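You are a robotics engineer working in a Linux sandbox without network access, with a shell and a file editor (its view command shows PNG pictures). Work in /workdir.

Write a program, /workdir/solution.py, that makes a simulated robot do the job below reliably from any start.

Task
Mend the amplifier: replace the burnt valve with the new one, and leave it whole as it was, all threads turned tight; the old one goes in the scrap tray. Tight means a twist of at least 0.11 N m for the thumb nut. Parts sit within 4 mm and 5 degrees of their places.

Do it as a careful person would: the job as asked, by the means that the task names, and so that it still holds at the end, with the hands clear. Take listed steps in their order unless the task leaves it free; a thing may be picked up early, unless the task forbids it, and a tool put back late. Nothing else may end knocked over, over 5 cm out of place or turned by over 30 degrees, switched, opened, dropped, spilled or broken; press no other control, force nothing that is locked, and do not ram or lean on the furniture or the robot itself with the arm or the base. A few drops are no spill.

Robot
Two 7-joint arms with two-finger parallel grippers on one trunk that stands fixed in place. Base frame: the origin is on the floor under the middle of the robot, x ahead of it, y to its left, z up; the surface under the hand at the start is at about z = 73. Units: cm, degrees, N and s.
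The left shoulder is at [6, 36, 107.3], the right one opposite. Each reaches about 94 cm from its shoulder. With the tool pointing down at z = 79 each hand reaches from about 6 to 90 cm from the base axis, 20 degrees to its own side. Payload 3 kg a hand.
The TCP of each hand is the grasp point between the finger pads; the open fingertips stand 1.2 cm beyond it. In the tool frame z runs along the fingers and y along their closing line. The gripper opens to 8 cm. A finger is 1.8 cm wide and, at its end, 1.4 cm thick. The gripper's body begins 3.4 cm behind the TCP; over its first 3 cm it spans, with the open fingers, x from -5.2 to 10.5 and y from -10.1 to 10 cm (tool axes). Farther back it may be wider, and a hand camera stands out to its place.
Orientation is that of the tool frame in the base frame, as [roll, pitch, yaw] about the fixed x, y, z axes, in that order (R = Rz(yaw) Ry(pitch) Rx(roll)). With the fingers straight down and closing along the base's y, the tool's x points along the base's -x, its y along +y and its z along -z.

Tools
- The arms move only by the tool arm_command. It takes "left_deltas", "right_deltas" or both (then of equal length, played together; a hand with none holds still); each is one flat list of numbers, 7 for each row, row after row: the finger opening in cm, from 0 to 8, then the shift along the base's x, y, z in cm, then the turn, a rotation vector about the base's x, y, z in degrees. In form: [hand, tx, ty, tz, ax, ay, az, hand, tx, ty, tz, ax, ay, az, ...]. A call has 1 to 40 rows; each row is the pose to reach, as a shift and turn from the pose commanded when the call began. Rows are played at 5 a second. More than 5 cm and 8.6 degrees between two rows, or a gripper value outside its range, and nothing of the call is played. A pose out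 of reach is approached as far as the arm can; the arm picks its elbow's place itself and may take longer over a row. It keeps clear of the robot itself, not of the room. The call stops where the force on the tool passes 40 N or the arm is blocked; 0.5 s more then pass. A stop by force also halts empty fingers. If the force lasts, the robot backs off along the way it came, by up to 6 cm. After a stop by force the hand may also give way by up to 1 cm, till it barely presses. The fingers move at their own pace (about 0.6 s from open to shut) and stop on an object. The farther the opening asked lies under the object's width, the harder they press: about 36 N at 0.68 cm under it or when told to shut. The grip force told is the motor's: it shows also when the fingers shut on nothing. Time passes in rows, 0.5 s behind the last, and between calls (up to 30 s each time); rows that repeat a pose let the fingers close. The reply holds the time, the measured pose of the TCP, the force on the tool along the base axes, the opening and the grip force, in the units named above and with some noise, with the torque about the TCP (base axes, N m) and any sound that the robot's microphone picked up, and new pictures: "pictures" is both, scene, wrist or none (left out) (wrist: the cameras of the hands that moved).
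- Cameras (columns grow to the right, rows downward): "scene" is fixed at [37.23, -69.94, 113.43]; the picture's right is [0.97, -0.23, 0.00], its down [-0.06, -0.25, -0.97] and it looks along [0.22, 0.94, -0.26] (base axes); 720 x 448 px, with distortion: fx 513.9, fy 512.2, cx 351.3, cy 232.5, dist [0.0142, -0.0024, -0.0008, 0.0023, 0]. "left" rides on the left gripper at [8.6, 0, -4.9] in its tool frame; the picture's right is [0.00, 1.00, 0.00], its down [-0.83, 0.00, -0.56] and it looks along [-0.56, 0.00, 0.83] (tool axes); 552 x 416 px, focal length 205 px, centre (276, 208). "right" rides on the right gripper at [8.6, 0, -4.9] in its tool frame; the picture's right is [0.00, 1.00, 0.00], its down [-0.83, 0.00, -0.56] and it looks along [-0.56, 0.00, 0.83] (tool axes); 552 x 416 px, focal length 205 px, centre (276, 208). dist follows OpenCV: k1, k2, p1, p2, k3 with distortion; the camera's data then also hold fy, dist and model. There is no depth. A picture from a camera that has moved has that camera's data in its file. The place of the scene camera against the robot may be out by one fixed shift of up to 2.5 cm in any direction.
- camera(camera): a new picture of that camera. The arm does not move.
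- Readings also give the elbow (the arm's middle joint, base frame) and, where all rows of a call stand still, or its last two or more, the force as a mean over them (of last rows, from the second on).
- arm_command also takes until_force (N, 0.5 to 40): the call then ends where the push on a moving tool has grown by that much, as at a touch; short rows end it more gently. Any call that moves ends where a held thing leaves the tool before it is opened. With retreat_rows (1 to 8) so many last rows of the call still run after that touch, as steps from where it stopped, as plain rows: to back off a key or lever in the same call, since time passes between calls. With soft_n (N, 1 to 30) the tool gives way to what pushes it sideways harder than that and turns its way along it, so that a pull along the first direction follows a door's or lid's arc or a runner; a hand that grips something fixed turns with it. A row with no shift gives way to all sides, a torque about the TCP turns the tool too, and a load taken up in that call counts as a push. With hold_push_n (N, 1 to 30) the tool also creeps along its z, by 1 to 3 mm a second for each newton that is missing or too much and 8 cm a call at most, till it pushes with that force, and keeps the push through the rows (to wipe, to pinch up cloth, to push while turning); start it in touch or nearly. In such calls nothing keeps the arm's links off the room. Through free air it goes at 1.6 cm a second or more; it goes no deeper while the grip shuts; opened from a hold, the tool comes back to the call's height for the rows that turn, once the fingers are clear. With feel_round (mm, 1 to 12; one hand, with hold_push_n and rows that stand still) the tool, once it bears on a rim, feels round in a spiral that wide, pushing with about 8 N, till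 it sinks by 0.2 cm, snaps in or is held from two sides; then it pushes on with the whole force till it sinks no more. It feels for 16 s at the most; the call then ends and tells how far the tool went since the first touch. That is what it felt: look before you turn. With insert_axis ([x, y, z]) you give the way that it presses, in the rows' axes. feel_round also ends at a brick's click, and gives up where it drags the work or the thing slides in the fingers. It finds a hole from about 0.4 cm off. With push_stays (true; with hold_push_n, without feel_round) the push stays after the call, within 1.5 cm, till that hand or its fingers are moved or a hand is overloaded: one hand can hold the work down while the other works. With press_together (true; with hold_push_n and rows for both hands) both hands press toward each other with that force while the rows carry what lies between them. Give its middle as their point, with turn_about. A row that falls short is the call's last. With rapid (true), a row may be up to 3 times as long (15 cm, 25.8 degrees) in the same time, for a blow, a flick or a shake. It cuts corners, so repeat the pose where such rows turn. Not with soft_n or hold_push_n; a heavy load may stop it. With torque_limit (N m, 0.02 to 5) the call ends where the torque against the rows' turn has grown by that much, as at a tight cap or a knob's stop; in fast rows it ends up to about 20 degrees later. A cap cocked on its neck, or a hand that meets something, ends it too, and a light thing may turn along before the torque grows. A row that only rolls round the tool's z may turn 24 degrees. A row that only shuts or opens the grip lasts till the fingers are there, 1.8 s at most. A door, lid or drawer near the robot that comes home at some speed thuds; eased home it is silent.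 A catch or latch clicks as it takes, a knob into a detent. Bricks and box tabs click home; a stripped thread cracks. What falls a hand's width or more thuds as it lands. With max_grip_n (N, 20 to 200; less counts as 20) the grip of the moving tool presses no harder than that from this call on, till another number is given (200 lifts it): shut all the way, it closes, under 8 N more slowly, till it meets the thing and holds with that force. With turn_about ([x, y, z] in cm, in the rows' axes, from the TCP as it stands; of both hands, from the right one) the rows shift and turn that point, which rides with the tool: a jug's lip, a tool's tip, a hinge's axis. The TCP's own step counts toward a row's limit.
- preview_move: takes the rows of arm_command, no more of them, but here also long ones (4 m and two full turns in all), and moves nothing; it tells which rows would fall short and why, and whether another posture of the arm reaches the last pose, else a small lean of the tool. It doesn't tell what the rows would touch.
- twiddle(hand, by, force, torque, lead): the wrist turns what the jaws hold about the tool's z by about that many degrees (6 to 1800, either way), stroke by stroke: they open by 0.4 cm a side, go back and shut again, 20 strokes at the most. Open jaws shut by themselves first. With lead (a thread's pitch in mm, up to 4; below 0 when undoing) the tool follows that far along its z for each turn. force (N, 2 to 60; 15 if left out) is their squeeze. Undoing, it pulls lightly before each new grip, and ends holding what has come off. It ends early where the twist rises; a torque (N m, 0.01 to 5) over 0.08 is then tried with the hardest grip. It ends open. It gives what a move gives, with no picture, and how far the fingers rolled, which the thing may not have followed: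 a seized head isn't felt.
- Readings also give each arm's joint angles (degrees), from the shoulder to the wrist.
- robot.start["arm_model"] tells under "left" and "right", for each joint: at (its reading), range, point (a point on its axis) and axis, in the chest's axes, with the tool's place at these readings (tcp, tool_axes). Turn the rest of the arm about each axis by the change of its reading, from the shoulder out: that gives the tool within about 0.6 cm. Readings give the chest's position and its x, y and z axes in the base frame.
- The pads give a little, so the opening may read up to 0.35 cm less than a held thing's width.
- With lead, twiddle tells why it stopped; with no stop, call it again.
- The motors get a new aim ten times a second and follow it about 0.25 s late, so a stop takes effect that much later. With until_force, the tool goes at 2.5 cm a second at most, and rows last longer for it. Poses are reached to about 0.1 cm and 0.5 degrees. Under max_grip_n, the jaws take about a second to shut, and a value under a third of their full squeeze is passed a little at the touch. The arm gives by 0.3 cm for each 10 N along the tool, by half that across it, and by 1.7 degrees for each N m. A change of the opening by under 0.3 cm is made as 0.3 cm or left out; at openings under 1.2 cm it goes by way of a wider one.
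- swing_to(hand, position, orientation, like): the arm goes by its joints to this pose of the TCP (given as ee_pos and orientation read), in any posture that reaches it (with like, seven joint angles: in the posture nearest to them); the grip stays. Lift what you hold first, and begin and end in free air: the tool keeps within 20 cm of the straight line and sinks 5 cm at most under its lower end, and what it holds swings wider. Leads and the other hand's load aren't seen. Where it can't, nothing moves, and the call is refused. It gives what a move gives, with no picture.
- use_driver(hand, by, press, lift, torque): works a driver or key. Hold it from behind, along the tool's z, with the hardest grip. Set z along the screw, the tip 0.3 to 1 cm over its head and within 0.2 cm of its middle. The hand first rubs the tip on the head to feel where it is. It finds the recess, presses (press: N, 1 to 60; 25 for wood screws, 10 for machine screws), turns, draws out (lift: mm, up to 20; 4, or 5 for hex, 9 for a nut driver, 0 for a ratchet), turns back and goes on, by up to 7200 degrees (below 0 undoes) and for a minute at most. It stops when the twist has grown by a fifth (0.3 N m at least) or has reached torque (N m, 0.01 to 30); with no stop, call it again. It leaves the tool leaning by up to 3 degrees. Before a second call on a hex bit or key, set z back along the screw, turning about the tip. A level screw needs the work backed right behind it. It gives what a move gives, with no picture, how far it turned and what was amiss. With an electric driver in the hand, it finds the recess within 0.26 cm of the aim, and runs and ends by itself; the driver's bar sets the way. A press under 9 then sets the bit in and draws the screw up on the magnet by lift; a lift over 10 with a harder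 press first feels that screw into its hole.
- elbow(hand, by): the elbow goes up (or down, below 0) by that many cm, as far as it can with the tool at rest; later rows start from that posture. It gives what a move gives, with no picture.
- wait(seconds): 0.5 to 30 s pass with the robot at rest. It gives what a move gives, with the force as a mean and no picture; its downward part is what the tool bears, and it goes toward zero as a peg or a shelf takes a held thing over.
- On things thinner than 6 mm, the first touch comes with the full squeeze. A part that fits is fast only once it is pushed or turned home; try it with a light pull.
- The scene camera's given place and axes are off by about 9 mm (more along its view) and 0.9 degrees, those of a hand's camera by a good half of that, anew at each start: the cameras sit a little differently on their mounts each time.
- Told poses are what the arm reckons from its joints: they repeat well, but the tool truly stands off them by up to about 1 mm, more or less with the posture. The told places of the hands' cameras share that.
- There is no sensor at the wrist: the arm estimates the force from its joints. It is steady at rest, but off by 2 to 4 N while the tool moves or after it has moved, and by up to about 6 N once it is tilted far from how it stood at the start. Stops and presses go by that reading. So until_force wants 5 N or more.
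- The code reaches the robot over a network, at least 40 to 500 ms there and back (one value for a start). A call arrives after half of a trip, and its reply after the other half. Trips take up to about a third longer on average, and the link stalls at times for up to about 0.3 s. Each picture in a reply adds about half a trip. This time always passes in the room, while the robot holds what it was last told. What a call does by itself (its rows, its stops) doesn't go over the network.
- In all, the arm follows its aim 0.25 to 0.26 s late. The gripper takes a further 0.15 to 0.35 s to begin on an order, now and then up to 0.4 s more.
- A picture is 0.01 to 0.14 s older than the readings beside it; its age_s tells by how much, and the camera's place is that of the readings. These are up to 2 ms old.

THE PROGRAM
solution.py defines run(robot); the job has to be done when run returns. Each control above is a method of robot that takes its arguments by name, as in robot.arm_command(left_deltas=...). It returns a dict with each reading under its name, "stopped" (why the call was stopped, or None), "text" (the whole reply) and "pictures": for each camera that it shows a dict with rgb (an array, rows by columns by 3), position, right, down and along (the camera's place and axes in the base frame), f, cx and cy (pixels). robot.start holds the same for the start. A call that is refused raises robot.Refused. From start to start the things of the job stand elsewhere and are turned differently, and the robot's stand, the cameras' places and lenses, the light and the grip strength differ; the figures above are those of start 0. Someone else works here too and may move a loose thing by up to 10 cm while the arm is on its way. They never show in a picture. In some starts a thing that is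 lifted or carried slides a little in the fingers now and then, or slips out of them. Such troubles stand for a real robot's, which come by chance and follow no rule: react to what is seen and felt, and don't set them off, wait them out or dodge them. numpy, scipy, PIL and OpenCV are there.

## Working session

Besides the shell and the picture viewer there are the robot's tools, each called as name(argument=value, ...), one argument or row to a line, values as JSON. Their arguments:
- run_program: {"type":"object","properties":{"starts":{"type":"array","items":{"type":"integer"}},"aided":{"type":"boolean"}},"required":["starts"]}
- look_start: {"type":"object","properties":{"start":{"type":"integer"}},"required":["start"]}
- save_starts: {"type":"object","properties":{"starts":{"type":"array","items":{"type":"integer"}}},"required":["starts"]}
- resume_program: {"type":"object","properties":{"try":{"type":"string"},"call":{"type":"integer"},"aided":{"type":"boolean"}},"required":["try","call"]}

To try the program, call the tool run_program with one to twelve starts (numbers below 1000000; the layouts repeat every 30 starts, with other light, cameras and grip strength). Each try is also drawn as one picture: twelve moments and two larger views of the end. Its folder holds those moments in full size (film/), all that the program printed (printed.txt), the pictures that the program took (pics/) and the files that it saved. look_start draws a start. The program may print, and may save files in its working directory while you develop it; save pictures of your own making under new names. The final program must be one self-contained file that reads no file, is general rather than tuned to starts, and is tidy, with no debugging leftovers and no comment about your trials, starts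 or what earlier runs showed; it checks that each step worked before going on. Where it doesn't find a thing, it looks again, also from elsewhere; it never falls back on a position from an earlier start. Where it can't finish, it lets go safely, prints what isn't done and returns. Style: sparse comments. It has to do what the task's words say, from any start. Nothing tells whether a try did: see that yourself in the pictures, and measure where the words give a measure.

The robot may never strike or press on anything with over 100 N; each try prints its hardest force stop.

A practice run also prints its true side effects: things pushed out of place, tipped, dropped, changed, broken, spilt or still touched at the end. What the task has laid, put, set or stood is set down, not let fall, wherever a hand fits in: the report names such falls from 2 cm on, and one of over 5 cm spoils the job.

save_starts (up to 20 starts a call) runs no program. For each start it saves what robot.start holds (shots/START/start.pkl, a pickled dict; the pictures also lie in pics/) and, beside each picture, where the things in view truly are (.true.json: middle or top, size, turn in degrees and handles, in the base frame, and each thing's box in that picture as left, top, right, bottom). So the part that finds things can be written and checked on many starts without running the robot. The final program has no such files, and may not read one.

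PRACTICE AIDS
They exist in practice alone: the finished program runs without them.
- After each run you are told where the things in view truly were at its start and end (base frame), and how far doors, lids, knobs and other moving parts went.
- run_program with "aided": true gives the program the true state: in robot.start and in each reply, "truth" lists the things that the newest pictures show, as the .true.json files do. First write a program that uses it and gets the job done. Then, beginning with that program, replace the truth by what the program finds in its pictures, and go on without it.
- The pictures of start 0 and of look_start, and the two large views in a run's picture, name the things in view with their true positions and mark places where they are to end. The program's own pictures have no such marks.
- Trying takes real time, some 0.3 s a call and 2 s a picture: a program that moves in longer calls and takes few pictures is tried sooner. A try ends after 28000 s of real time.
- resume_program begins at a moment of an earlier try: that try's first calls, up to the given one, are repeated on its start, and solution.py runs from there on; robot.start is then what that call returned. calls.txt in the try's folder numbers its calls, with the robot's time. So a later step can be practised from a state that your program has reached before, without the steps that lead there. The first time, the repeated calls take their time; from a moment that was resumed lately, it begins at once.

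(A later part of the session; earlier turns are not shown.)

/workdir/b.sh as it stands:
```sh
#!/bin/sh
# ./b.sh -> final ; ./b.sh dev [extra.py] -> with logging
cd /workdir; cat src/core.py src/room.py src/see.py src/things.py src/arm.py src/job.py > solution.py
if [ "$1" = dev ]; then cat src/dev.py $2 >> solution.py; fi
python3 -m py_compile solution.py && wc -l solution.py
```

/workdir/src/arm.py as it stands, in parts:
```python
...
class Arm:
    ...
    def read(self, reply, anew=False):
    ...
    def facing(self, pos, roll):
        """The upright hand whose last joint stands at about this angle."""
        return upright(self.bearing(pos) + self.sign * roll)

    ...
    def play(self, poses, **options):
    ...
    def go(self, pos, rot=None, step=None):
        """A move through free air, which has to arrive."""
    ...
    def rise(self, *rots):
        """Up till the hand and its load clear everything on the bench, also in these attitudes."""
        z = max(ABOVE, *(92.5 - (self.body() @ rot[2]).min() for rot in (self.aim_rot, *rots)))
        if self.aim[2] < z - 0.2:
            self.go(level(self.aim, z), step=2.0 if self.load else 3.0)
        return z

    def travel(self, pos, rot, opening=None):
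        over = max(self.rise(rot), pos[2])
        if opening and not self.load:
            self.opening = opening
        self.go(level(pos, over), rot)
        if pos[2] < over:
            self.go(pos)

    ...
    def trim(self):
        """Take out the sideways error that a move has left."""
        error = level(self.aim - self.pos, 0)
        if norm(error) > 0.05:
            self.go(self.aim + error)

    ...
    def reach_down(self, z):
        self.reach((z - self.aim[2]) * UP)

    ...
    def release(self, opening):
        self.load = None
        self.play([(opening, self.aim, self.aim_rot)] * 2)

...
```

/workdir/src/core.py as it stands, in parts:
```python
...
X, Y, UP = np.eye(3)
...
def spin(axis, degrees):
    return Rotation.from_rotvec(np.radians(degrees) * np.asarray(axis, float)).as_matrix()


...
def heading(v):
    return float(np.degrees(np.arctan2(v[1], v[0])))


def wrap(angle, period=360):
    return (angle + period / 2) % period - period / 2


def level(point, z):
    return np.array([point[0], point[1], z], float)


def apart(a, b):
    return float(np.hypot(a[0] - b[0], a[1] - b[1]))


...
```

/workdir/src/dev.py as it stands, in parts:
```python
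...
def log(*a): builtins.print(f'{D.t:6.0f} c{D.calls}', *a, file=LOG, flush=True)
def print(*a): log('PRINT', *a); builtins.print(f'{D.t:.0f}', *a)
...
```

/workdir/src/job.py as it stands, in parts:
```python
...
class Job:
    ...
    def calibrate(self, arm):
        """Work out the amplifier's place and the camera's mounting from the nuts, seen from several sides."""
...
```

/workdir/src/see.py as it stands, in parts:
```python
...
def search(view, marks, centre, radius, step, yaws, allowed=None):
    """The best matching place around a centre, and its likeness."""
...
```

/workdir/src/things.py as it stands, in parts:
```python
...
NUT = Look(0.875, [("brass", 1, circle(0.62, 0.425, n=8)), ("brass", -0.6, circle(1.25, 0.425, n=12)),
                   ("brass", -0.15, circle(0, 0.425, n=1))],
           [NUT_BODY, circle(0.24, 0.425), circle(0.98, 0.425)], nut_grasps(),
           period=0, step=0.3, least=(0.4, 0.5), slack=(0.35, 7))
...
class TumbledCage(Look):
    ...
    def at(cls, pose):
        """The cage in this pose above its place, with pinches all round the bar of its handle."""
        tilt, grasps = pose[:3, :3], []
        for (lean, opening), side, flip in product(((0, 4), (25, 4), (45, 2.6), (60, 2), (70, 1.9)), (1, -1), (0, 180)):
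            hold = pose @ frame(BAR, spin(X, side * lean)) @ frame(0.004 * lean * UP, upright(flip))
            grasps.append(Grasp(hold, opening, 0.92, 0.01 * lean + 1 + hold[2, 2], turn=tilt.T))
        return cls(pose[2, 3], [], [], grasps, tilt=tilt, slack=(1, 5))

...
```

```bash
cd /workdir && for s in 40 31; do grep "hand" runs/041_start$s/log.txt | cut -c12-170; done
```

```text
open hand -176.5 nut [(-90.0, 89.5, [2.0, 1.9, 1.3])] grip 0.1 2.77 tz 0.05 [0.06, 0.06, 0.06]
shut hand -176.5 nut [(-90.0, 89.5, [2.0, 1.9, 1.3])] grip 41.9 1.9 tz 0.07 [0.01, 0.05, -0.03]
roll 4 hand -172.7 nut [(-87.0, 89.5, [2.0, 1.9, 1.3])] grip 42.3 1.9 tz 0.04 [-0.08, -0.04, 0.0]
roll 8 hand -168.5 nut [(-83.0, 89.5, [2.0, 1.9, 1.3])] grip 42.0 1.9 tz -0.03 [0.07, 0.03, -0.04]
roll 12 hand -164.4 nut [(-79.0, 89.5, [2.0, 1.9, 1.3])] grip 41.8 1.9 tz -0.03 [-0.06, -0.06, -0.05]
roll 20 hand -156.5 nut [(-72.0, 89.6, [2.0, 1.9, 1.3])] grip 41.9 1.9 tz 0.07 [0.08, 0.08, 0.08]
roll 35 hand -141.7 nut [(-57.0, 89.6, [2.0, 1.9, 1.3])] grip 42.0 1.9 tz -0.01 [-0.01, 0.0, -0.01]
roll 50 hand -126.6 nut [(-42.0, 89.6, [2.0, 1.9, 1.3])] grip 42.2 1.9 tz -0.03 [-0.03, -0.02, -0.03]
roll 65 hand -111.3 nut [(-26.0, 89.6, [2.0, 1.9, 1.3])] grip 41.4 1.9 tz -0.03 [-0.03, -0.03, -0.02]
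roll 80 hand -96.3 nut [(-12.0, 89.6, [2.0, 1.9, 1.3])] grip 42.0 1.9 tz -0.03 [-0.04, -0.03, -0.03]
roll 95 hand -81.4 nut [(3.0, 89.6, [2.0, 1.9, 1.3])] grip 41.9 1.9 tz 0.06 [0.07, 0.07, 0.06]
roll 110 hand -66.4 nut [(18.0, 89.6, [2.0, 1.9, 1.3])] grip 42.2 1.9 tz -0.03 [-0.04, -0.04, -0.04]
roll 125 hand -51.4 nut [(33.0, 89.6, [2.0, 1.9, 1.3])] grip 42.4 1.9 tz -0.05 [-0.05, -0.05, -0.05]
roll 110 hand -66.1 nut [(18.0, 89.6, [2.0, 1.9, 1.3])] grip 41.5 1.9 tz -0.14 [-0.13, -0.13, -0.12]
roll 80 hand -96.3 nut [(-12.0, 89.6, [2.0, 1.9, 1.3])] grip 42.4 1.9 tz 0.04 [0.04, 0.05, 0.05]
roll 50 hand -126.4 nut [(-43.0, 89.6, [2.0, 1.9, 1.3])] grip 41.6 1.86 tz 0.12 [0.13, 0.14, 0.14]
 roll 30 hand -146.4 nut [(-63.0, 89.6, [2.0, 1.9, 1.3])] grip 41.9 1.86 tz 0.02 [0.02, 0.02, 0.02]
 roll 20 hand -156.3 nut [(-73.0, 89.6, [2.0, 1.9, 1.3])] grip 42.0 1.86 tz 0.0 [0.0, 0.01, 0.01]
 roll 15 hand -161.5 nut [(-78.0, 89.5, [2.0, 1.9, 1.3])] grip 42.2 1.86 tz 0.09 [0.11, 0.12, 0.11]
 roll 10 hand -166.4 nut [(-84.0, 89.5, [2.0, 1.9, 1.3])] grip 41.8 1.86 tz 0.06 [0.01, 0.06, 0.07]
 roll 5 hand -171.4 nut [(-90.0, 89.5, [2.0, 1.9, 1.3])] grip 41.8 1.86 tz -0.02 [0.03, -0.07, 0.08]
 roll 0 hand -176.1 nut [(-95.0, 89.5, [2.0, 1.9, 1.3])] grip 42.0 1.86 tz -0.01 [0.01, 0.1, 0.1]
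 roll -5 hand 178.8 nut [(-101.0, 89.5, [2.0, 1.9, 1.3])] grip 42.2 1.86 tz 0.06 [0.03, 0.07, 0.12]
 roll -10 hand 173.8 nut [(-106.0, 89.5, [2.0, 1.9, 1.3])] grip 42.1 1.86 tz -0.04 [0.06, 0.12, 0.07]
 roll -15 hand 168.8 nut [(-111.0, 89.5, [2.0, 1.9, 1.3])] grip 41.8 1.86 tz 0.13 [0.09, 0.06, 0.09]
 roll -20 hand 164.0 nut [(-115.0, 89.5, [2.0, 1.9, 1.3])] grip 41.9 1.86 tz 0.06 [0.12, 0.06, 0.11]
 roll -25 hand 158.9 nut [(-115.0, 89.5, [2.0, 1.9, 1.3])] grip 41.9 1.9 tz 0.09 [0.06, -0.05, -0.05]
 roll -30 hand 153.5 nut [(-115.0, 89.5, [2.0, 1.9, 1.3])] grip 41.5 1.9 tz -0.2 [-0.15, -0.11, -0.11]
 roll -35 hand 148.6 nut [(-115.0, 89.5, [2.0, 1.9, 1.3])] grip 42.2 1.86 tz -0.06 [-0.15, -0.1, -0.14]
 roll -40 hand 143.6 nut [(-114.0, 89.5, [2.0, 1.9, 1.3])] grip 41.5 1.86 tz -0.23 [-0.17, -0.21, -0.23]
 roll -50 hand 133.8 nut [(-115.0, 89.5, [2.0, 1.9, 1.3])] grip 42.1 1.82 tz 0.05 [0.05, 0.06, 0.04]
 roll -60 hand 123.8 nut [(-122.0, 89.5, [2.0, 1.9, 1.3])] grip 42.2 1.86 tz 0.06 [0.03, 0.07, 0.13]
 roll -70 hand 113.6 nut [(-123.0, 89.5, [2.0, 1.9, 1.3])] grip 42.2 1.9 tz 0.02 [-0.01, -0.01, -0.01]
 roll -80 hand 103.6 nut [(-123.0, 89.5, [2.0, 1.9, 1.3])] grip 42.1 1.86 tz -0.02 [-0.02, -0.02, 0.01]
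 open hand 103.6 nut [(-122.0, 89.5, [2.0, 1.9, 1.3])] grip 0.2 2.77 tz 0.06 [0.06, 0.06, 0.06]
open hand -159.7 nut [(-90.0, 89.5, [2.0, 1.9, 1.3])] grip 0.1 2.82 tz 0.25 [0.25, 0.25, 0.24]
shut hand -159.7 nut [(-90.0, 89.5, [2.0, 1.9, 1.3])] grip 43.9 1.82 tz 0.17 [0.31, 0.3, 0.18]
roll 4 hand -156.2 nut [(-86.0, 89.5, [2.0, 1.9, 1.3])] grip 43.6 1.82 tz 0.07 [0.06, 0.01, -0.03]
roll 8 hand -151.9 nut [(-81.0, 89.5, [2.0, 1.9, 1.3])] grip 44.3 1.82 tz 0.03 [0.08, 0.01, 0.01]
roll 12 hand -147.8 nut [(-77.0, 89.5, [2.0, 1.9, 1.3])] grip 44.1 1.82 tz -0.01 [-0.03, -0.02, -0.02]
roll 20 hand -139.8 nut [(-69.0, 89.6, [2.0, 1.9, 1.3])] grip 44.1 1.82 tz 0.02 [0.01, 0.01, 0.0]
roll 35 hand -125.0 nut [(-54.0, 89.6, [2.0, 1.9, 1.3])] grip 44.3 1.82 tz 0.17 [0.18, 0.15, 0.17]
roll 50 hand -110.0 nut [(-39.0, 89.6, [2.0, 1.9, 1.3])] grip 43.6 1.82 tz 0.09 [0.09, 0.09, 0.08]
roll 65 hand -95.0 nut [(-24.0, 89.6, [2.0, 1.9, 1.3])] grip 43.7 1.82 tz 0.01 [0.0, 0.01, 0.0]
roll 80 hand -79.7 nut [(-9.0, 89.6, [2.0, 1.9, 1.3])] grip 43.7 1.82 tz 0.06 [0.06, 0.06, 0.05]
roll 95 hand -64.8 nut [(6.0, 89.6, [2.0, 1.9, 1.3])] grip 44.5 1.82 tz 0.18 [0.19, 0.17, 0.16]
roll 110 hand -49.9 nut [(21.0, 89.6, [2.0, 1.9, 1.3])] grip 44.1 1.82 tz 0.08 [0.09, 0.08, 0.07]
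roll 125 hand -35.0 nut [(36.0, 89.6, [2.0, 1.9, 1.3])] grip 44.1 1.82 tz 0.11 [0.11, 0.11, 0.11]
roll 110 hand -49.9 nut [(21.0, 89.6, [2.0, 1.9, 1.3])] grip 44.0 1.82 tz 0.08 [0.09, 0.09, 0.09]
roll 80 hand -79.8 nut [(-9.0, 89.6, [2.0, 1.9, 1.3])] grip 44.0 1.82 tz 0.17 [0.19, 0.18, 0.19]
roll 50 hand -109.9 nut [(-39.0, 89.6, [2.0, 1.9, 1.3])] grip 44.5 1.82 tz 0.05 [0.04, 0.05, 0.05]
 roll 30 hand -129.9 nut [(-59.0, 89.6, [2.0, 1.9, 1.3])] grip 43.4 1.82 tz 0.07 [0.08, 0.08, 0.09]
 roll 20 hand -139.8 nut [(-69.0, 89.6, [2.0, 1.9, 1.3])] grip 44.1 1.82 tz 0.04 [0.05, 0.04, 0.04]
 roll 15 hand -144.8 nut [(-73.0, 89.5, [2.0, 1.9, 1.3])] grip 44.5 1.82 tz -0.07 [-0.06, -0.07, -0.06]
 roll 10 hand -149.8 nut [(-78.0, 89.5, [2.0, 1.9, 1.3])] grip 44.1 1.82 tz 0.12 [0.11, 0.12, 0.14]
 roll 5 hand -155.0 nut [(-83.0, 89.5, [2.0, 1.9, 1.3])] grip 44.4 1.82 tz 0.12 [0.11, 0.1, 0.09]
 roll 0 hand -159.8 nut [(-88.0, 89.5, [2.0, 1.9, 1.3])] grip 44.1 1.82 tz -0.06 [0.04, -0.07, -0.03]
 roll -5 hand -164.9 nut [(-93.0, 89.5, [2.0, 1.9, 1.3])] grip 43.8 1.82 tz 0.16 [0.09, 0.16, 0.19]
 roll -10 hand -169.8 nut [(-98.0, 89.5, [2.0, 1.9, 1.3])] grip 43.7 1.82 tz 0.19 [0.19, 0.12, 0.26]
 roll -15 hand -174.6 nut [(-102.0, 89.5, [2.0, 1.9, 1.3])] grip 44.4 1.82 tz 0.25 [0.27, 0.2, 0.2]
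 roll -20 hand -179.6 nut [(-107.0, 89.5, [2.0, 1.9, 1.3])] grip 43.8 1.82 tz 0.1 [-0.01, 0.08, 0.13]
 roll -25 hand 175.3 nut [(-111.0, 89.5, [2.0, 1.9, 1.3])] grip 43.9 1.82 tz 0.19 [0.21, 0.2, 0.14]
 roll -30 hand 170.3 nut [(-115.0, 89.5, [2.0, 1.9, 1.3])] grip 44.1 1.82 tz 0.17 [0.09, 0.11, 0.11]
 roll -35 hand 165.4 nut [(-120.0, 89.5, [2.0, 1.9, 1.3])] grip 43.1 1.82 tz 0.19 [0.2, 0.17, 0.18]
 roll -40 hand 160.3 nut [(-124.0, 89.5, [2.0, 1.9, 1.3])] grip 43.7 1.82 tz 0.26 [0.22, 0.21, 0.17]
 roll -50 hand 150.4 nut [(-127.0, 89.5, [2.0, 1.9, 1.3])] grip 44.4 1.89 tz 0.21 [0.21, 0.21, 0.2]
 roll -60 hand 140.3 nut [(-127.0, 89.5, [2.0, 1.9, 1.3])] grip 43.6 1.89 tz 0.08 [0.02, 0.02, 0.03]
 roll -70 hand 130.1 nut [(-127.0, 89.5, [2.0, 1.9, 1.3])] grip 43.8 1.82 tz -0.05 [-0.16, -0.04, -0.11]
 roll -80 hand 120.5 nut [(-127.0, 89.5, [2.0, 1.9, 1.3])] grip 44.2 1.82 tz 0.28 [0.28, 0.29, 0.26]
 open hand 119.9 nut [(-128.0, 89.5, [2.0, 1.9, 1.3])] grip 0.1 2.85 tz 0.12 [0.12, 0.11, 0.12]
```

```bash
cd /workdir && cat > v/ny2.py <<'E'
import json,sys,glob,re
import numpy as np
rows=[]
for d in sorted(glob.glob('runs/0[234]*_start*')):
    try: M=[json.loads(l) for l in open(d+'/meta.jsonl')]
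    except: continue
    if not M or not M[-1]['truth']: continue
    L=open(d+'/log.txt').read()
    g=re.findall(r'grip \w+ thumb nut [\d.]+ ([\d.]+)',L)
    if not g: continue
    H=[m for m in M if m['tag'].startswith('check_hold<set_on_stud')]
    for h in H:
        N=[t for t in h['truth'] if t['name']=='thumb nut' and t['centre'][2]>91]
        if not N: continue
        n=N[0]
        later=[t for m in M if m['n']>h['n'] for t in m['truth'] if t['name']=='thumb nut' and np.hypot(t['centre'][0]-n['centre'][0],t['centre'][1]-n['centre'][1])<0.8 and t['centre'][2]<89.7]
        if later and h is [k for k in H if np.hypot(k['pos'][0]-h['pos'][0],k['pos'][1]-h['pos'][1])<1][-1]:
            rows.append((n['yaw'],later[-1]['yaw'],float(g[0]),d[5:],h['side']))
for r in sorted(rows): print(r, r[1]-r[0])
E
python3 v/ny2.py
```

```text
(-96.0, -131.0, 40.6, '040_start39', 'right') -35.0
(-93.0, -116.0, 33.4, '040_start42', 'left') -23.0
(-89.0, -130.0, 39.1, '040_start41', 'left') -41.0
(-89.0, -116.0, 45.2, '040_start38', 'left') -27.0
(-88.0, -110.0, 35.2, '040_start32', 'right') -22.0
(-88.0, -109.0, 33.4, '040_start42', 'right') -21.0
(-87.0, -105.0, 37.1, '040_start35', 'right') -18.0
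(-86.0, -123.0, 39.1, '040_start41', 'right') -37.0
(-84.0, -115.0, 31.0, '040_start34', 'right') -31.0
(-84.0, -108.0, 30.4, '040_start36', 'left') -24.0
(-84.0, -107.0, 41.2, '040_start33', 'right') -23.0
(-83.0, -116.0, 41.9, '040_start40', 'left') -33.0
(-83.0, -114.0, 31.0, '040_start34', 'left') -31.0
(-83.0, -110.0, 31.0, '040_start34', 'left') -27.0
(-83.0, -109.0, 33.4, '040_start42', 'left') -26.0
(-83.0, -108.0, 37.9, '040_start37', 'left') -25.0
(-83.0, -104.0, 37.9, '040_start37', 'right') -21.0
(-83.0, -96.0, 43.8, '040_start31', 'right') -13.0
(-82.0, -116.0, 40.6, '040_start39', 'left') -34.0
(-82.0, -115.0, 37.1, '040_start35', 'left') -33.0
(-82.0, -112.0, 35.2, '040_start32', 'left') -30.0
(-82.0, -103.0, 30.4, '040_start36', 'left') -21.0
(-82.0, -99.0, 30.4, '040_start36', 'right') -17.0
(-81.0, -120.0, 39.1, '040_start41', 'left') -39.0
(-81.0, -114.0, 40.6, '040_start39', 'left') -33.0
(-81.0, -114.0, 45.2, '040_start38', 'left') -33.0
(-81.0, -110.0, 41.2, '040_start33', 'left') -29.0
(-81.0, -107.0, 37.1, '040_start35', 'left') -26.0
(-81.0, -104.0, 45.2, '040_start38', 'right') -23.0
(-80.0, -106.0, 43.8, '040_start31', 'left') -26.0
(-79.0, -108.0, 41.2, '040_start33', 'left') -29.0
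(-77.0, -107.0, 37.9, '040_start37', 'left') -30.0
(-77.0, -104.0, 43.8, '040_start31', 'left') -27.0
(-73.0, -102.0, 41.9, '040_start40', 'left') -29.0
(-71.0, -104.0, 35.2, '040_start32', 'left') -33.0
(-65.0, -84.0, 41.9, '040_start40', 'right') -19.0
```

```bash
cd /workdir && cat > e15.py <<'E'

def experiment(robot):
    job = Job(robot)
    A = job.right
    job.calibrate(A); job.left.amp = A.amp
    axis = A.amp.at(*job.nuts[2].seat[:2])
    def tell(tag, r0=None):
        r = robot.camera(camera='right')
        T = [t for t in r['truth'] if t['name'] == 'thumb nut' and apart(t['centre'], axis) < 1]
        log(tag, 'hand', round(heading(A.rot[:, 1]), 1), 'nut', [t['yaw'] for t in T], *([] if r0 is None else ['grip', r0['right_gripper_force'], 'tz', r0['right_ft_torque'][2], 'STOP' if r0['stopped'] else '']))
        return T[0]['yaw'] if T else None
    def turn(by, per, opening, **o):
        n = int(abs(by) / per)
        rot = A.aim_rot
        return A.play([(opening, level(axis, 90.3), spin(UP, by * k / n) @ rot) for k in range(1, n + 1)], **o)
    A.travel(level(axis, 92), A.facing(axis, 20), 2.8)
    A.trim(); A.reach_down(90.3)
    for lim in (0.08, 0.12, 0.16, 0.2, 0.3):
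        A.go(level(axis, 90.3), A.facing(axis, -40))
        h = heading(A.rot[:, 1]); r = turn(-80, 2, 2.8, torque_limit=lim)
        log('air', lim, round(wrap(heading(A.rot[:, 1]) - h), 1), r['stopped'])
    for k, lim in enumerate((0.12, 0.16, 0.2, 0.25, 0.3, 0.4, 0.5, 0.7, 0.12, 0.16, 0.2, 0.25, 0.3, 0.4)):
        A.release(2.8)
        A.go(level(axis, 90.3), A.facing(axis, 20 - 5 * k))
        A.play([(0.5, A.aim, A.aim_rot)] * 3)
        y = tell('before')
        turn(-60 - y if y < -70 else 10, 5, 0.5); tell('undone')
        r = turn(-80, 2, 0.5, torque_limit=lim); tell(f'LIM {lim}', r)
    for op in (1.7, 1.6, 1.45, 1.3, 1.1, 0.5):
        A.release(2.8)
        A.go(level(axis, 90.3), A.facing(axis, 20))
        A.play([(0.5, A.aim, A.aim_rot)] * 3)
        y = tell('before')
        turn(-60 - y if y < -70 else 10, 5, 0.5)
        A.release(2.8); A.go(level(axis, 90.3), A.facing(axis, -100))
        A.play([(op, A.aim, A.aim_rot)] * 3)
        r = turn(-184, 23, op); tell(f'OPEN {op}', r)
    A.release(2.8)
    A.rise()
E
./b.sh dev e15.py
```

```text
1774 solution.py
```

run_program(
  starts=[36,38],
  aided=true,
)

```text
start 36: the program ran to its end; ended at 403 s after 203 calls; force stops 0; side effects: none; picture: runs/042_start36/film.png
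truly, at the start (base frame, cm): valve cage middle [58.6, 19.0, 85.5], turned -90.0 degrees; valve middle [58.6, 20.2, 83.3], turned -90.0 degrees; valve middle [42.1, 7.0, 74.5], turned 56.0 degrees; thumb nut middle [55.8, 27.8, 89.5], turned -90.0 degrees; thumb nut middle [61.4, 27.8, 89.5], turned -90.0 degrees; thumb nut middle [55.8, 10.2, 89.5], turned -90.0 degrees; thumb nut middle [61.4, 10.2, 89.5], turned -90.0 degrees; burnt valve middle [58.6, 14.4, 83.3], turned -90.0 degrees; scrap top [68.3, -4.0, 73.4], turned -90.0 degrees; valve amp middle [61.1, 19.0, 81.4], turned -90.0 degrees; covered pickup middle [56.8, -17.3, 74.2], turned -94.0 degrees; valve holder middle [55.3, -2.5, 73.9], turned -90.0 degrees
truly, at the end (base frame, cm): valve cage middle [58.6, 19.0, 85.5], turned -90.0 degrees; valve middle [58.6, 20.2, 83.3], turned -90.0 degrees; valve middle [42.1, 7.0, 74.5], turned 56.0 degrees; thumb nut middle [55.8, 27.8, 89.5], turned -90.0 degrees; thumb nut middle [61.4, 27.8, 89.5], turned -90.0 degrees; thumb nut middle [55.7, 10.2, 89.5], turned -118.0 degrees; thumb nut middle [61.3, 10.2, 89.5], turned -90.0 degrees; burnt valve middle [58.6, 14.4, 83.3], turned -90.0 degrees; scrap top [68.3, -4.0, 73.4], turned -90.0 degrees; valve amp middle [61.1, 19.0, 81.4], turned -90.0 degrees; valve holder middle [55.3, -2.5, 73.9], turned -90.0 degrees; scrap tray middle [68.3, -4.0, 74.6], turned -90.0 degrees; leaflet middle [86.2, 16.1, 86.3], turned -86.0 degrees; covered pickup middle [56.8, -17.3, 74.2], turned -94.0 degrees; tailpiece middle [71.3, -18.0, 73.7], turned -93.0 degrees; saddle box middle [52.1, 65.0, 73.8], turned -94.0 degrees

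start 38: the program ran to its end; ended at 382 s after 202 calls; force stops 0; side effects: none; picture: runs/042_start38/film.png
truly, at the start (base frame, cm): valve cage middle [58.6, 4.0, 85.5], turned -90.0 degrees; valve middle [45.0, -7.4, 74.5], turned 120.0 degrees; thumb nut middle [55.8, 12.8, 89.5], turned -90.0 degrees; thumb nut middle [61.4, 12.8, 89.5], turned -90.0 degrees; thumb nut middle [55.8, -4.8, 89.5], turned -90.0 degrees; thumb nut middle [61.4, -4.8, 89.5], turned -90.0 degrees; burnt valve middle [58.6, -0.6, 83.3], turned -90.0 degrees; scrap top [68.3, -19.0, 73.4], turned -90.0 degrees; covered pickup middle [56.8, -32.3, 74.2], turned -94.0 degrees; valve holder middle [55.3, -17.5, 73.9], turned -90.0 degrees; scrap tray middle [68.3, -19.0, 74.6], turned -90.0 degrees; open-coil pickup middle [56.8, -39.5, 74.2], turned -87.0 degrees; tailpiece middle [71.3, -33.0, 73.7], turned -93.0 degrees; guitar bridge middle [70.8, -39.5, 73.6], turned -86.0 degrees; valve amp middle [61.1, 4.0, 81.4], turned -90.0 degrees; leaflet middle [88.3, -5.5, 86.3], turned -79.0 degrees
truly, at the end (base frame, cm): valve cage middle [58.6, 4.0, 85.5], turned -90.0 degrees; valve middle [58.6, 5.2, 83.3], turned -90.0 degrees; valve middle [45.0, -7.4, 74.5], turned 120.0 degrees; thumb nut middle [55.8, 12.8, 89.5], turned -90.0 degrees; thumb nut middle [61.4, 12.8, 89.5], turned -90.0 degrees; thumb nut middle [55.8, -4.8, 89.5], turned -128.0 degrees; thumb nut middle [61.4, -4.8, 89.5], turned -90.0 degrees; scrap top [68.3, -19.0, 73.4], turned -90.0 degrees; valve amp middle [61.1, 4.0, 81.4], turned -90.0 degrees; valve holder middle [55.3, -17.5, 73.9], turned -90.0 degrees; scrap tray middle [68.3, -19.0, 74.6], turned -90.0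 degrees; leaflet middle [88.3, -5.5, 86.3], turned -79.0 degrees; saddle box middle [52.1, 50.0, 73.8], turned -94.0 degrees; covered pickup middle [56.8, -32.3, 74.2], turned -94.0 degrees; jack box middle [59.7, 49.8, 73.9], turned -87.0 degrees; pick tin middle [52.3, 59.5, 73.8], turned -85.0 degrees
truly, parts that move: brown parts box right side turns from 90 (shut) to 0 (open) degrees: 0 at the start, 0 to 0 on the way, 0 at the end; brown parts box right back ear turns from 90 (shut) to 0 (open) degrees: 0 at the start, 0 to 0 on the way, 0 at the end; brown parts box right front ear turns from 90 (shut) to 0 (open) degrees: -0 at the start, -0 to -0 on the way, -0 at the end
```

```bash
cd /workdir && for s in 36 38; do grep "air\|LIM\|OPEN\|heard\|Error" runs/042_start$s/log.txt | cut -c12-170; done
```

```text
air 0.08 -28.0 stopped in row 15 (right hand): the torque grew by the amount asked; the commanded pose is now the measured one
air 0.12 -60.9 stopped in row 32 (right hand): the torque grew by the amount asked; the commanded pose is now the measured one
air 0.16 -80.3 None
air 0.2 -80.0 None
air 0.3 -79.8 None
LIM 0.12 hand 113.1 nut [-87.0] grip 29.8 tz -0.17 STOP
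LIM 0.16 hand 106.8 nut [-92.0] grip 30.2 tz 0.02 STOP
LIM 0.2 hand 81.9 nut [-113.0] grip 30.4 tz -0.01 STOP
LIM 0.25 hand 121.9 nut [-110.0] grip 30.1 tz -0.06 STOP
LIM 0.3 hand 103.4 nut [-116.0] grip 30.0 tz 0.02 
LIM 0.4 hand 150.8 nut [-115.0] grip 30.1 tz 0.0 STOP
LIM 0.5 hand 117.9 nut [-115.0] grip 30.1 tz 0.0 
LIM 0.7 hand 122.6 nut [-115.0] grip 29.9 tz -0.14 
 LIM 0.12 hand -177.7 nut [-89.0] grip 30.0 tz -0.13 STOP
 LIM 0.16 hand 162.3 nut [-85.0] grip 29.8 tz 0.07 STOP
 LIM 0.2 hand 164.5 nut [-83.0] grip 30.3 tz 0.0 STOP
 LIM 0.25 hand 132.9 nut [-101.0] grip 29.9 tz -0.1 STOP
 LIM 0.3 hand 151.8 nut [-115.0] grip 30.3 tz 0.0 STOP
 LIM 0.4 hand 153.3 nut [-116.0] grip 30.3 tz 0.15 
 OPEN 1.7 hand 48.9 nut [-106.0] grip 15.7 tz 0.07 
 OPEN 1.6 hand 49.0 nut [-107.0] grip 16.2 tz 0.09 
 OPEN 1.45 hand 48.9 nut [-108.0] grip 15.1 tz 0.1 
 OPEN 1.3 hand 48.6 nut [-115.0] grip 26.2 tz 0.0 
 OPEN 1.1 hand 48.5 nut [-118.0] grip 27.7 tz -0.12 
 OPEN 0.5 hand 48.5 nut [-119.0] grip 30.8 tz -0.15 
air 0.08 -33.9 stopped in row 19 (right hand): the torque grew by the amount asked; the commanded pose is now the measured one
air 0.12 -79.9 None
air 0.16 -80.0 None
air 0.2 -80.4 None
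air 0.3 -80.0 None
LIM 0.12 hand 116.0 nut [-80.0] grip 45.2 tz 0.02 STOP
LIM 0.16 hand 100.2 nut [-87.0] grip 44.5 tz 0.17 STOP
LIM 0.2 hand 101.2 nut [-97.0] grip 45.0 tz -0.08 STOP
LIM 0.25 hand 87.5 nut [-109.0] grip 45.0 tz -0.06 STOP
LIM 0.3 hand 133.3 nut [-101.0] grip 45.2 tz 0.1 STOP
LIM 0.4 hand 119.2 nut [-113.0] grip 45.2 tz 0.06 STOP
LIM 0.5 hand 107.8 nut [-122.0] grip 44.5 tz 0.21 STOP
LIM 0.7 hand 119.5 nut [-124.0] grip 45.6 tz 0.15 
 LIM 0.12 hand -172.2 nut [-84.0] grip 45.8 tz 0.0 STOP
 LIM 0.16 hand 128.4 nut [-105.0] grip 45.0 tz 0.02 STOP
 LIM 0.2 hand 175.1 nut [-94.0] grip 44.9 tz -0.03 STOP
 LIM 0.25 hand 149.0 nut [-100.0] grip 44.9 tz 0.09 STOP
 LIM 0.3 hand 161.3 nut [-107.0] grip 44.6 tz -0.01 STOP
 LIM 0.4 hand 135.0 nut [-124.0] grip 45.2 tz 0.32 
 OPEN 1.7 hand 38.4 nut [-103.0] grip 19.6 tz -0.03 
 OPEN 1.6 hand 38.3 nut [-104.0] grip 20.4 tz -0.06 
 OPEN 1.45 hand 38.4 nut [-110.0] grip 26.9 tz 0.03 
 OPEN 1.3 hand 38.8 nut [-120.0] grip 26.2 tz 0.14 
 OPEN 1.1 hand 38.6 nut [-118.0] grip 33.0 tz 0.14 
 OPEN 0.5 hand 38.3 nut [-128.0] grip 45.0 tz 0.06 
```

```bash
cd /workdir; python3 - <<'E'
import re,glob,numpy as np
for d in sorted(glob.glob('runs/040_start*')+glob.glob('runs/029_start*')):
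    L=open(d+'/log.txt').read().splitlines()
    out={'left':[], 'right':[]}; side=None; last=None
    for l in L:
        m=re.search(r'find (left|right)',l)
        if m: side=m.group(1)
        m=re.search(r'again NUT.*err \[(.*?), (.*?)\]',l)
        if m: last=(float(m.group(1)),float(m.group(2)))
        if 'grip' in l and 'thumb nut' in l and last: out[side].append(last); last=None
    print(d[5:], out, [re.search(r'mount (\[.*?\])',l).group(1) for l in L if ' mount ' in l])
E
```

```text
029_start14 {'left': [(-0.01, 0.01), (-0.01, 0.02)], 'right': [(0.0, 0.05), (0.02, 0.02)]} ['[-0.33, -4.38, -8.52, 0.12, -0.02, -0.12]', '[0.67, -4.65, -10.16, -0.39, -0.54, -0.14]']
029_start15 {'left': [(0.1, -0.04), (0.13, 0.05)], 'right': [(-0.03, 0.05), (-0.03, -0.03)]} ['[0.03, -4.13, -8.27, 0.96, -0.33, 0.15]', '[0.29, -4.35, -9.08, -0.15, 0.16, 0.14]']
029_start16 {'left': [(0.08, 0.0), (0.06, -0.03)], 'right': [(0.11, 0.01), (0.06, 0.07)]} ['[-0.03, -4.2, -8.89, 0.36, 0.03, 0.02]', '[-0.16, -4.86, -8.2, 0.1, 0.02, -0.21]']
029_start17 {'left': [(0.01, 0.05), (0.03, 0.05)], 'right': [(-0.0, -0.0), (0.02, 0.07)]} ['[-0.34, -4.3, -8.72, 0.39, 0.61, -0.22]', '[0.15, -4.13, -8.1, 0.38, -0.31, -0.25]']
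029_start18 {'left': [(0.0, 0.01), (0.05, -0.02)], 'right': [(-0.01, 0.1), (-0.05, 0.03)]} ['[-0.32, -3.73, -7.77, 0.71, 0.46, -0.17]', '[0.23, -4.28, -9.65, 0.1, 0.34, -0.29]']
029_start20 {'left': [(0.03, -0.02), (-0.03, -0.03)], 'right': [(-0.04, 0.05), (-0.02, -0.02)]} ['[-0.04, -5.09, -9.64, -0.39, 0.87, -0.28]', '[0.25, -4.53, -9.4, -0.0, -0.24, -0.06]']
029_start21 {'left': [(-0.02, -0.07), (-0.05, -0.02)], 'right': [(0.1, 0.01), (0.12, 0.02)]} ['[0.07, -4.59, -8.74, 0.39, -0.41, -0.16]', '[0.13, -4.38, -7.52, 0.09, -0.05, 0.02]']
029_start22 {'left': [(-0.11, 0.02), (-0.08, 0.0)], 'right': [(0.08, -0.13), (0.06, -0.02)]} ['[-0.19, -4.12, -9.64, 0.48, 0.13, -0.09]', '[-0.4, -4.64, -8.73, -0.4, 0.04, -0.23]']
040_start31 {'left': [(0.02, -0.04), (0.01, -0.04)], 'right': [(-0.01, 0.05), (-0.03, 0.05)]} ['[0.73, -4.17, -8.47, -0.26, 0.23, -0.13]', '[-0.47, -4.61, -7.79, 0.04, -0.44, 0.06]']
040_start32 {'left': [(0.03, -0.05), (0.14, -0.06), (0.15, -0.12)], 'right': [(-0.23, -0.42), (-0.17, -0.44), (-0.18, -0.44), (-0.17, -0.45), (-0.16, -0.45), (-0.11, -0.4), (-0.13, -0.41), (-0.12, -0.4), (-0.15, -0.4)]} ['[0.38, -3.91, -9.3, 0.4, 0.21, 0.17]', '[-0.02, -4.6, -9.74, 0.62, -0.16, 0.5]']
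040_start33 {'left': [(0.02, -0.04), (-0.02, 0.01)], 'right': [(0.04, -0.01), (0.06, 0.01)]} ['[-0.19, -4.24, -9.11, 0.07, -0.46, -0.3]', '[0.05, -4.67, -8.32, 0.25, 0.22, 0.05]']
040_start34 {'left': [(0.02, -0.08), (-0.01, -0.1)], 'right': [(0.06, 0.01), (0.07, -0.01)]} ['[-0.12, -4.57, -9.1, 0.3, 0.22, -0.32]', '[-0.43, -4.7, -7.94, -0.07, -0.51, 0.2]']
040_start35 {'left': [(0.02, 0.0), (0.07, -0.0)], 'right': [(0.09, -0.01), (0.05, 0.03)]} ['[0.04, -4.73, -8.35, 0.15, -0.74, 0.11]', '[-0.01, -4.38, -8.0, 0.2, -0.58, -0.4]']
040_start36 {'left': [(-0.04, -0.01), (-0.03, -0.02)], 'right': [(0.09, -0.08), (0.06, -0.09)]} ['[0.4, -4.68, -8.92, -0.12, -0.04, -0.3]', '[0.45, -3.75, -9.83, 0.41, -0.01, 0.23]']
040_start37 {'left': [(-0.05, 0.04), (-0.01, 0.02)], 'right': [(0.05, -0.01), (-0.05, -0.01)]} ['[0.43, -4.15, -9.18, -0.15, 0.43, -0.46]', '[0.64, -4.16, -8.98, 0.1, -0.35, -0.06]']
040_start38 {'left': [(0.03, 0.05), (0.05, 0.02)], 'right': [(0.02, 0.02), (-0.02, 0.03)]} ['[0.08, -4.96, -10.13, -0.34, -0.04, 0.42]', '[-0.18, -4.9, -8.77, 0.21, -0.01, 0.04]']
040_start39 {'left': [(-0.04, -0.02), (0.03, -0.0)], 'right': [(0.05, 0.07), (0.05, 0.0)]} ['[-0.31, -4.43, -10.04, 0.46, 0.15, -0.26]', '[-0.29, -4.21, -9.09, -0.42, -0.85, 0.34]']
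040_start40 {'left': [(0.03, -0.0), (0.11, -0.09)], 'right': [(0.13, -0.02), (0.04, -0.05)]} ['[-0.1, -4.44, -8.44, 0.31, 0.15, 0.29]', '[0.01, -4.3, -8.44, 0.41, 0.58, -0.03]']
040_start41 {'left': [(0.08, -0.03), (0.14, 0.0), (0.17, -0.08)], 'right': [(0.08, -0.01), (0.12, -0.05)]} ['[-0.22, -4.57, -8.73, -0.2, 0.38, -0.09]', '[0.23, -4.51, -8.75, -0.0, 0.14, 0.38]']
040_start42 {'left': [(0.05, -0.01), (0.1, -0.03)], 'right': [(0.03, -0.09), (0.0, -0.04)]} ['[0.13, -4.31, -8.67, -0.06, 0.03, -0.29]', '[-0.17, -4.35, -9.89, -0.13, -0.01, 0.02]']
```

```bash
cd /workdir && cat src/see.py src/room.py
```

```text
# Pictures

def ramp(value, low, high):
    return np.clip((value - low) / (high - low), 0, 1)


def camera_axes(picture):
    return np.array([picture[name] for name in ("right", "down", "along")], float)


class View:
    """A hand camera's picture, balanced on the bench's colour and sorted into colour classes."""

    def __init__(self, picture, tcp, mount):
        self.picture, self.tcp = picture, tcp
        self.remount(mount)
        rgb = cv2.GaussianBlur(picture["rgb"].astype(np.float32), (0, 0), 0.6)
        hue, sat, _ = cv2.split(cv2.cvtColor(rgb, cv2.COLOR_RGB2HSV))
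        green = (hue > 95) & (hue < 190) & (sat > 0.11) & (sat < 0.45)
        if green.mean() > 0.05:
            rgb *= np.float32([104, 132, 116]) / np.median(rgb[green], 0)
        self.rgb = rgb
        hue, sat, val = cv2.split(cv2.cvtColor(rgb, cv2.COLOR_RGB2HSV))

        def hues(low, high, soft):
            return ramp(np.abs(wrap(hue - (low + high) / 2)), (high - low) / 2 + soft, (high - low) / 2)

        warm, chroma = (rgb[..., 0] + 4) / (rgb[..., 1] + 4), sat * val
        grey = ramp(rgb[..., 1] - rgb[..., 0], 0.13 * val + 3, 0.07 * val + 2) * ramp(sat, 0.4, 0.25)
        glare = hues(25, 60, 8) * ramp(sat, 0.08, 0.16) * ramp(val, 190, 220)
        self.classes = {
            "bench": (hues(115 - 33 * ramp(val, 100, 70), 170, 12) * ramp(sat, 0.09, 0.14)
                      * ramp(chroma, 8, 14) * ramp(chroma, 56, 46)),
            "brass": np.maximum(glare, hues(40, 60, 5) * ramp(sat, 0.28, 0.42) * ramp(val, 45, 100)),
            "olive": np.maximum(glare, hues(37, 68, 8) * ramp(sat, 0.2, 0.55) * ramp(val, 20, 50)),
            "orange": hues(18, 34, 5) * ramp(sat, 0.55, 0.65) * ramp(val, 60, 90),
            "red": hues(-8, 12, 6) * ramp(sat, 0.45, 0.6) * ramp(val, 50, 80),
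            "blue": hues(200, 230, 10) * ramp(sat, 0.25, 0.35),
            "brown": ramp(warm, 0.95, 1.08) * ramp(val, 130, 95) * ramp(chroma, 55, 40),
            "dark": ramp(val, 115, 85) * np.maximum(grey, ramp(val, 45, 30)),
            "grey": grey * ramp(val, 45, 70),
            "light": grey * ramp(val, 90, 130),
        }
        self.classes["other"] = 1 - self.classes["bench"]
        self.classes["thin"] = self.classes["grey"] * ramp(cv2.morphologyEx(val, cv2.MORPH_TOPHAT, np.ones((17, 17))), 15, 50)
        self.classes["black"] = np.maximum(self.classes["dark"], self.classes["brown"])
        self.limits = np.array(rgb.shape[1::-1]) - 1

    def remount(self, mount):
        """Place the camera by its mounting: its lever from the TCP and the error of its axes."""
        axes = camera_axes(self.picture)
        self.origin = self.tcp + mount[:3] @ axes
        self.axes = Rotation.from_rotvec(mount[3:], degrees=True).as_matrix() @ axes

    def project(self, points):
        q = (points - self.origin) @ self.axes.T
        centre = self.picture["cx"] - 0.5, self.picture["cy"] - 0.5
        return q[..., :2] / np.maximum(q[..., 2:], 0.5) * self.picture["f"] + centre

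    def inside(self, pixels, margin=2):
        return ((pixels >= margin) & (pixels <= self.limits - margin)).all(-1)

    def cut_off(self, points):
        """Disregard the picture from these points down."""
        self.limits[1] = self.project(points)[:, 1].min()
        return self

    def in_line(self, centres, points, radius):
        """Which of the centres lie in a line of sight with one of the points."""
        rays = (centres - self.origin) / norm(centres - self.origin, axis=1, keepdims=True)
        misses = [norm(np.cross(rays, point - self.origin), axis=1) for point in points]
        return np.min(misses + [np.full(len(rays), np.inf)], 0) < radius

    def covers(self, body, points):
        """Which of the points lie within the body's outline."""
        mask, hull = np.zeros(self.rgb.shape[:2]), np.int32(cv2.convexHull(np.float32(self.project(body))).round())
        cv2.fillConvexPoly(mask, hull, 1)
        return self.sample(cv2.polylines(mask, [hull], True, 1, 5), self.project(points)) > 0.5

    def sample(self, image, pixels):
        flat = pixels.reshape(-1, 2).astype(np.float32)
        rows = np.resize(flat, (len(flat) // 1024 + 1, 1024, 2))
        out = cv2.remap(np.float32(image), rows, None, cv2.INTER_LINEAR)
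        return out.reshape(-1, *image.shape[2:])[:len(flat)].reshape(pixels.shape[:-1] + image.shape[2:])

    def shows(self, name, points):
        return self.sample(self.classes[name], self.project(points))


def likeness(view, marks, centres, yaw):
    """How well the marks (class, weight, points) of a thing match the view, at most 1, for each centre."""
    total = sum(weight * view.shows(name, centres[:, None] + points @ spin(UP, yaw).T).mean(1)
                for name, weight, points in marks)
    return total / sum(weight for _, weight, _ in marks if weight > 0)


def search(view, marks, centre, radius, step, yaws, allowed=None):
    """The best matching place around a centre, and its likeness."""
    centre, turn = np.array(centre, float), abs(yaws[1] - yaws[0]) if len(yaws) > 1 else 0
    for _ in range(3):
        spread = step * np.arange(-np.ceil(radius / step), np.ceil(radius / step) + 1)
        centres = centre + grid(spread, spread, [0])
        if allowed:
            centres, allowed = centres[allowed(centres)], None
            if not len(centres):
                return Place(centre), 0.0
        scores = np.array([likeness(view, marks, centres, yaw) for yaw in yaws])
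        i, j = np.unravel_index(scores.argmax(), scores.shape)
        centre, yaw = centres[j], yaws[i]
        radius, step, turn = step, step / 2.5, turn / 2.5
        yaws = yaw + turn * np.arange(-2, 3) if turn else [yaw]
    return Place(centre, yaw), float(scores.max())


def outline(view, pieces):
    """Samples along the pieces' outlines: the piece, two point numbers and a share between them."""
    samples, first = [], 0
    for k, piece in enumerate(pieces):
        pixels = view.project(piece)
        hull = cv2.convexHull(np.float32(pixels), returnPoints=False)[:, 0]
        for a, b in zip(hull, np.roll(hull, -1)):
            n = int(min(norm(pixels[b] - pixels[a]), 400) / 4) + 1
            samples += [(k, first + a, first + b, (j + 0.5) / n) for j in range(n)]
        first += len(piece)
    samples = np.array(samples)
    return (*samples[:, :3].astype(int).T, samples[:, 3:])


def colour_edges(view, pixels, colours):
    """Where along each row of pixels its colour class ends, and how clearly."""
    profile = np.zeros(pixels.shape[:2])
    for colour in set(colours) - {""}:
        profile[colours == colour] = view.sample(view.classes[colour], pixels[colours == colour])
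    inner = np.cumsum(profile - 0.5, 1)
    best = inner.argmax(1)
    peak = inner.max(1)
    return best, ramp(np.minimum(peak, peak - inner[:, -1]), 1, 5)


def sharp_edges(view, pixels):
    """Where along each row of pixels the picture changes most, and how clearly."""
    profile = view.sample(view.rgb, pixels)
    change = norm(profile[:, :-12] - profile[:, 12:], axis=2)
    best = change.argmax(1)
    return best + 6, ramp(change.max(1), 6, 25) * (best > 0) * (best < change.shape[1] - 1)


def fit(view, shape, start, leeway, colours=(), sharp=True):
    """Adjust the numbers of shape(numbers) till its outlines lie on edges; also gives the share that does."""
    numbers = start = np.array(start, float)
    scale = view.picture["f"] / norm(np.vstack(shape(start)).mean(0) - view.origin)
    stages = [(2 + cm * scale, True) for cm in (0.8, 0.6, 0.4) if colours] + [(px, False) for px in (2.75, 2.25) if sharp]
    for reach, by_colour in stages:
        piece, a, b, share = outline(view, shape(numbers))
        pixels = view.project(np.vstack(shape(numbers)))
        side = pixels[b] - pixels[a]
        spots = pixels[a] + share * side
        normals = side[:, ::-1] * [1, -1] / (norm(side, axis=1, keepdims=True) + 1e-9)
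        offsets = np.arange(-reach, reach + 0.01, 0.125)
        across = spots[:, None] + offsets[:, None] * normals[:, None]
        best, clear = colour_edges(view, across, np.array(colours)[piece]) if by_colour else sharp_edges(view, across)
        seen = view.inside(spots, reach)
        edges, weight = spots + offsets[best, None] * normals, clear * seen

        def misses(trial):
            pixels = view.project(np.vstack(shape(trial)))
            off = ((pixels[a] + share * (pixels[b] - pixels[a]) - edges) * normals).sum(1)
            return np.concatenate([weight * off, 0.3 * (trial - start) / leeway])

        solved = least_squares(misses, numbers, loss="soft_l1" if by_colour else "cauchy", f_scale=reach / 5, x_scale=leeway)
        numbers = solved.x
    return numbers, float((weight * (np.abs(solved.fun[:len(a)]) < 0.4 * reach)).sum() / max(seen.sum(), 8))


class Patch:
    """The part of a view that shows a small brass thing, to be compared with drawings of it."""
    SIZE = 48

    def __init__(self, view, centre):
        pixels = view.project(centre + np.vstack([circle(1.45, 0), circle(1.0, -1, 1)]))
        self.view, self.corner, self.scale = view, pixels.min(0), self.SIZE / np.ptp(pixels, axis=0)
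        pixels = self.corner + grid(range(self.SIZE), range(self.SIZE), [0])[:, 1::-1] / self.scale
        metal, light = view.sample(view.classes["olive"], pixels), np.log(view.sample(view.rgb.max(2), pixels) + 8)
        light = np.clip(light - np.median(light[metal >= min(0.5, metal.max())]), -1.2, 0.5)
        self.features = np.array([metal, 1.3 * light * view.sample(view.classes["other"], pixels)])
        self.features -= self.features.mean(1, keepdims=True)

    def agreement(self, faces):
        """The share of the patch's variation that is explained by giving each visible face one colour."""
        drawing = np.zeros((self.SIZE, self.SIZE), np.uint8)
        for k in np.argsort([0.001 * k - norm(face.mean(0) - self.view.origin) for k, face in enumerate(faces)]):
            hull = cv2.convexHull(np.float32((self.view.project(faces[k]) - self.corner) * self.scale))
            cv2.fillConvexPoly(drawing, np.int32(16 * hull), int(k) + 1, shift=4)
        sums = np.array([np.bincount(drawing.ravel(), feature) for feature in self.features])
        return (sums ** 2 / np.maximum(np.bincount(drawing.ravel()), 1)).sum() / ((self.features ** 2).sum() + 1e-9)


# Room for the hand

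HAND = np.vstack([slab((-3.1, 3.1), (-10.2, 10.2), -3.4), slab((-3.1, 3.1), (-10.2, 10.2), -9.0),
                  slab((-5.2, -3.1), (-2, 2), -4.5), slab((3.1, 11), (-1.6, 1.6), -4.2),
                  *(slab((-5.5, 5.5), (-5.5, 5.5), z)[::3] for z in (-12, -18, -24))])


def hand(opening):
    finger = np.vstack([slab((-0.9, 0.9), (opening / 2, opening / 2 + thick), z)
                        for z, thick in ((1.2, 1.4), (-0.8, 1.5), (-1.8, 2.0), (-2.8, 2.5))])
    return np.vstack([HAND, finger, finger * [1, -1, 1]])


def clearance(obstacles, points):
    if points[:, 2].min() < BENCH:
        return -1.0
    return min((obstacle.distance(points).min() for obstacle in obstacles), default=np.inf)


class Block:
    """An upright box that stands on the bench."""

    def __init__(self, place, xs, ys, top):
        self.place, self.top = place, top
        self.mid, self.half = np.mean([xs, ys], 1), np.ptp([xs, ys], axis=1) / 2

    def distance(self, points):
        p = self.place.local(points)
        out = np.column_stack([np.abs(p[:, :2] - self.mid) - self.half, p[:, 2] - self.top])
        return norm(np.maximum(out, 0), axis=1) + np.minimum(out.max(1), 0)


class Clutter:
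    """All that no view shows as bare bench: surely in the way up to LOW, and perhaps up to TOP."""
    CELL, CELLS, LOW, TOP, MARGIN = 0.15, 400, BENCH + 1.9, BENCH + 3.3, 0.0

    def __init__(self, views, but=None, where=None):
        span = self.CELL * (np.arange(self.CELLS) - self.CELLS / 2)
        cells = level(np.mean([view.origin for view in views], 0), BENCH) + grid(span, span, [0])
        free = np.any([view.shows("bench", cells) > 0.5 for view in views], 0)
        if but is not None:
            free |= np.all([view.covers(but, cells) for view in views], 0)
        if where:
            free |= ~where(cells)
        free = cv2.morphologyEx(np.uint8(free).reshape(self.CELLS, -1), cv2.MORPH_CLOSE, np.ones((3, 3), np.uint8))
        self.corner = cells[0, :2]
        self.room = cv2.distanceTransform(free, cv2.DIST_L2, 5) * self.CELL

    def distance(self, points):
        i, j = np.clip(((points[:, :2] - self.corner) / self.CELL).round().astype(int), 0, self.CELLS - 1).T
        gap = np.hypot(self.room[i, j], np.maximum(points[:, 2] - self.TOP, 0))
        return np.where(points[:, 2] > self.LOW, np.maximum(gap, 0.2), gap - self.MARGIN)


class TallClutter(Clutter):
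    LOW, TOP, MARGIN = 95.0, 95.0, 0.6
```

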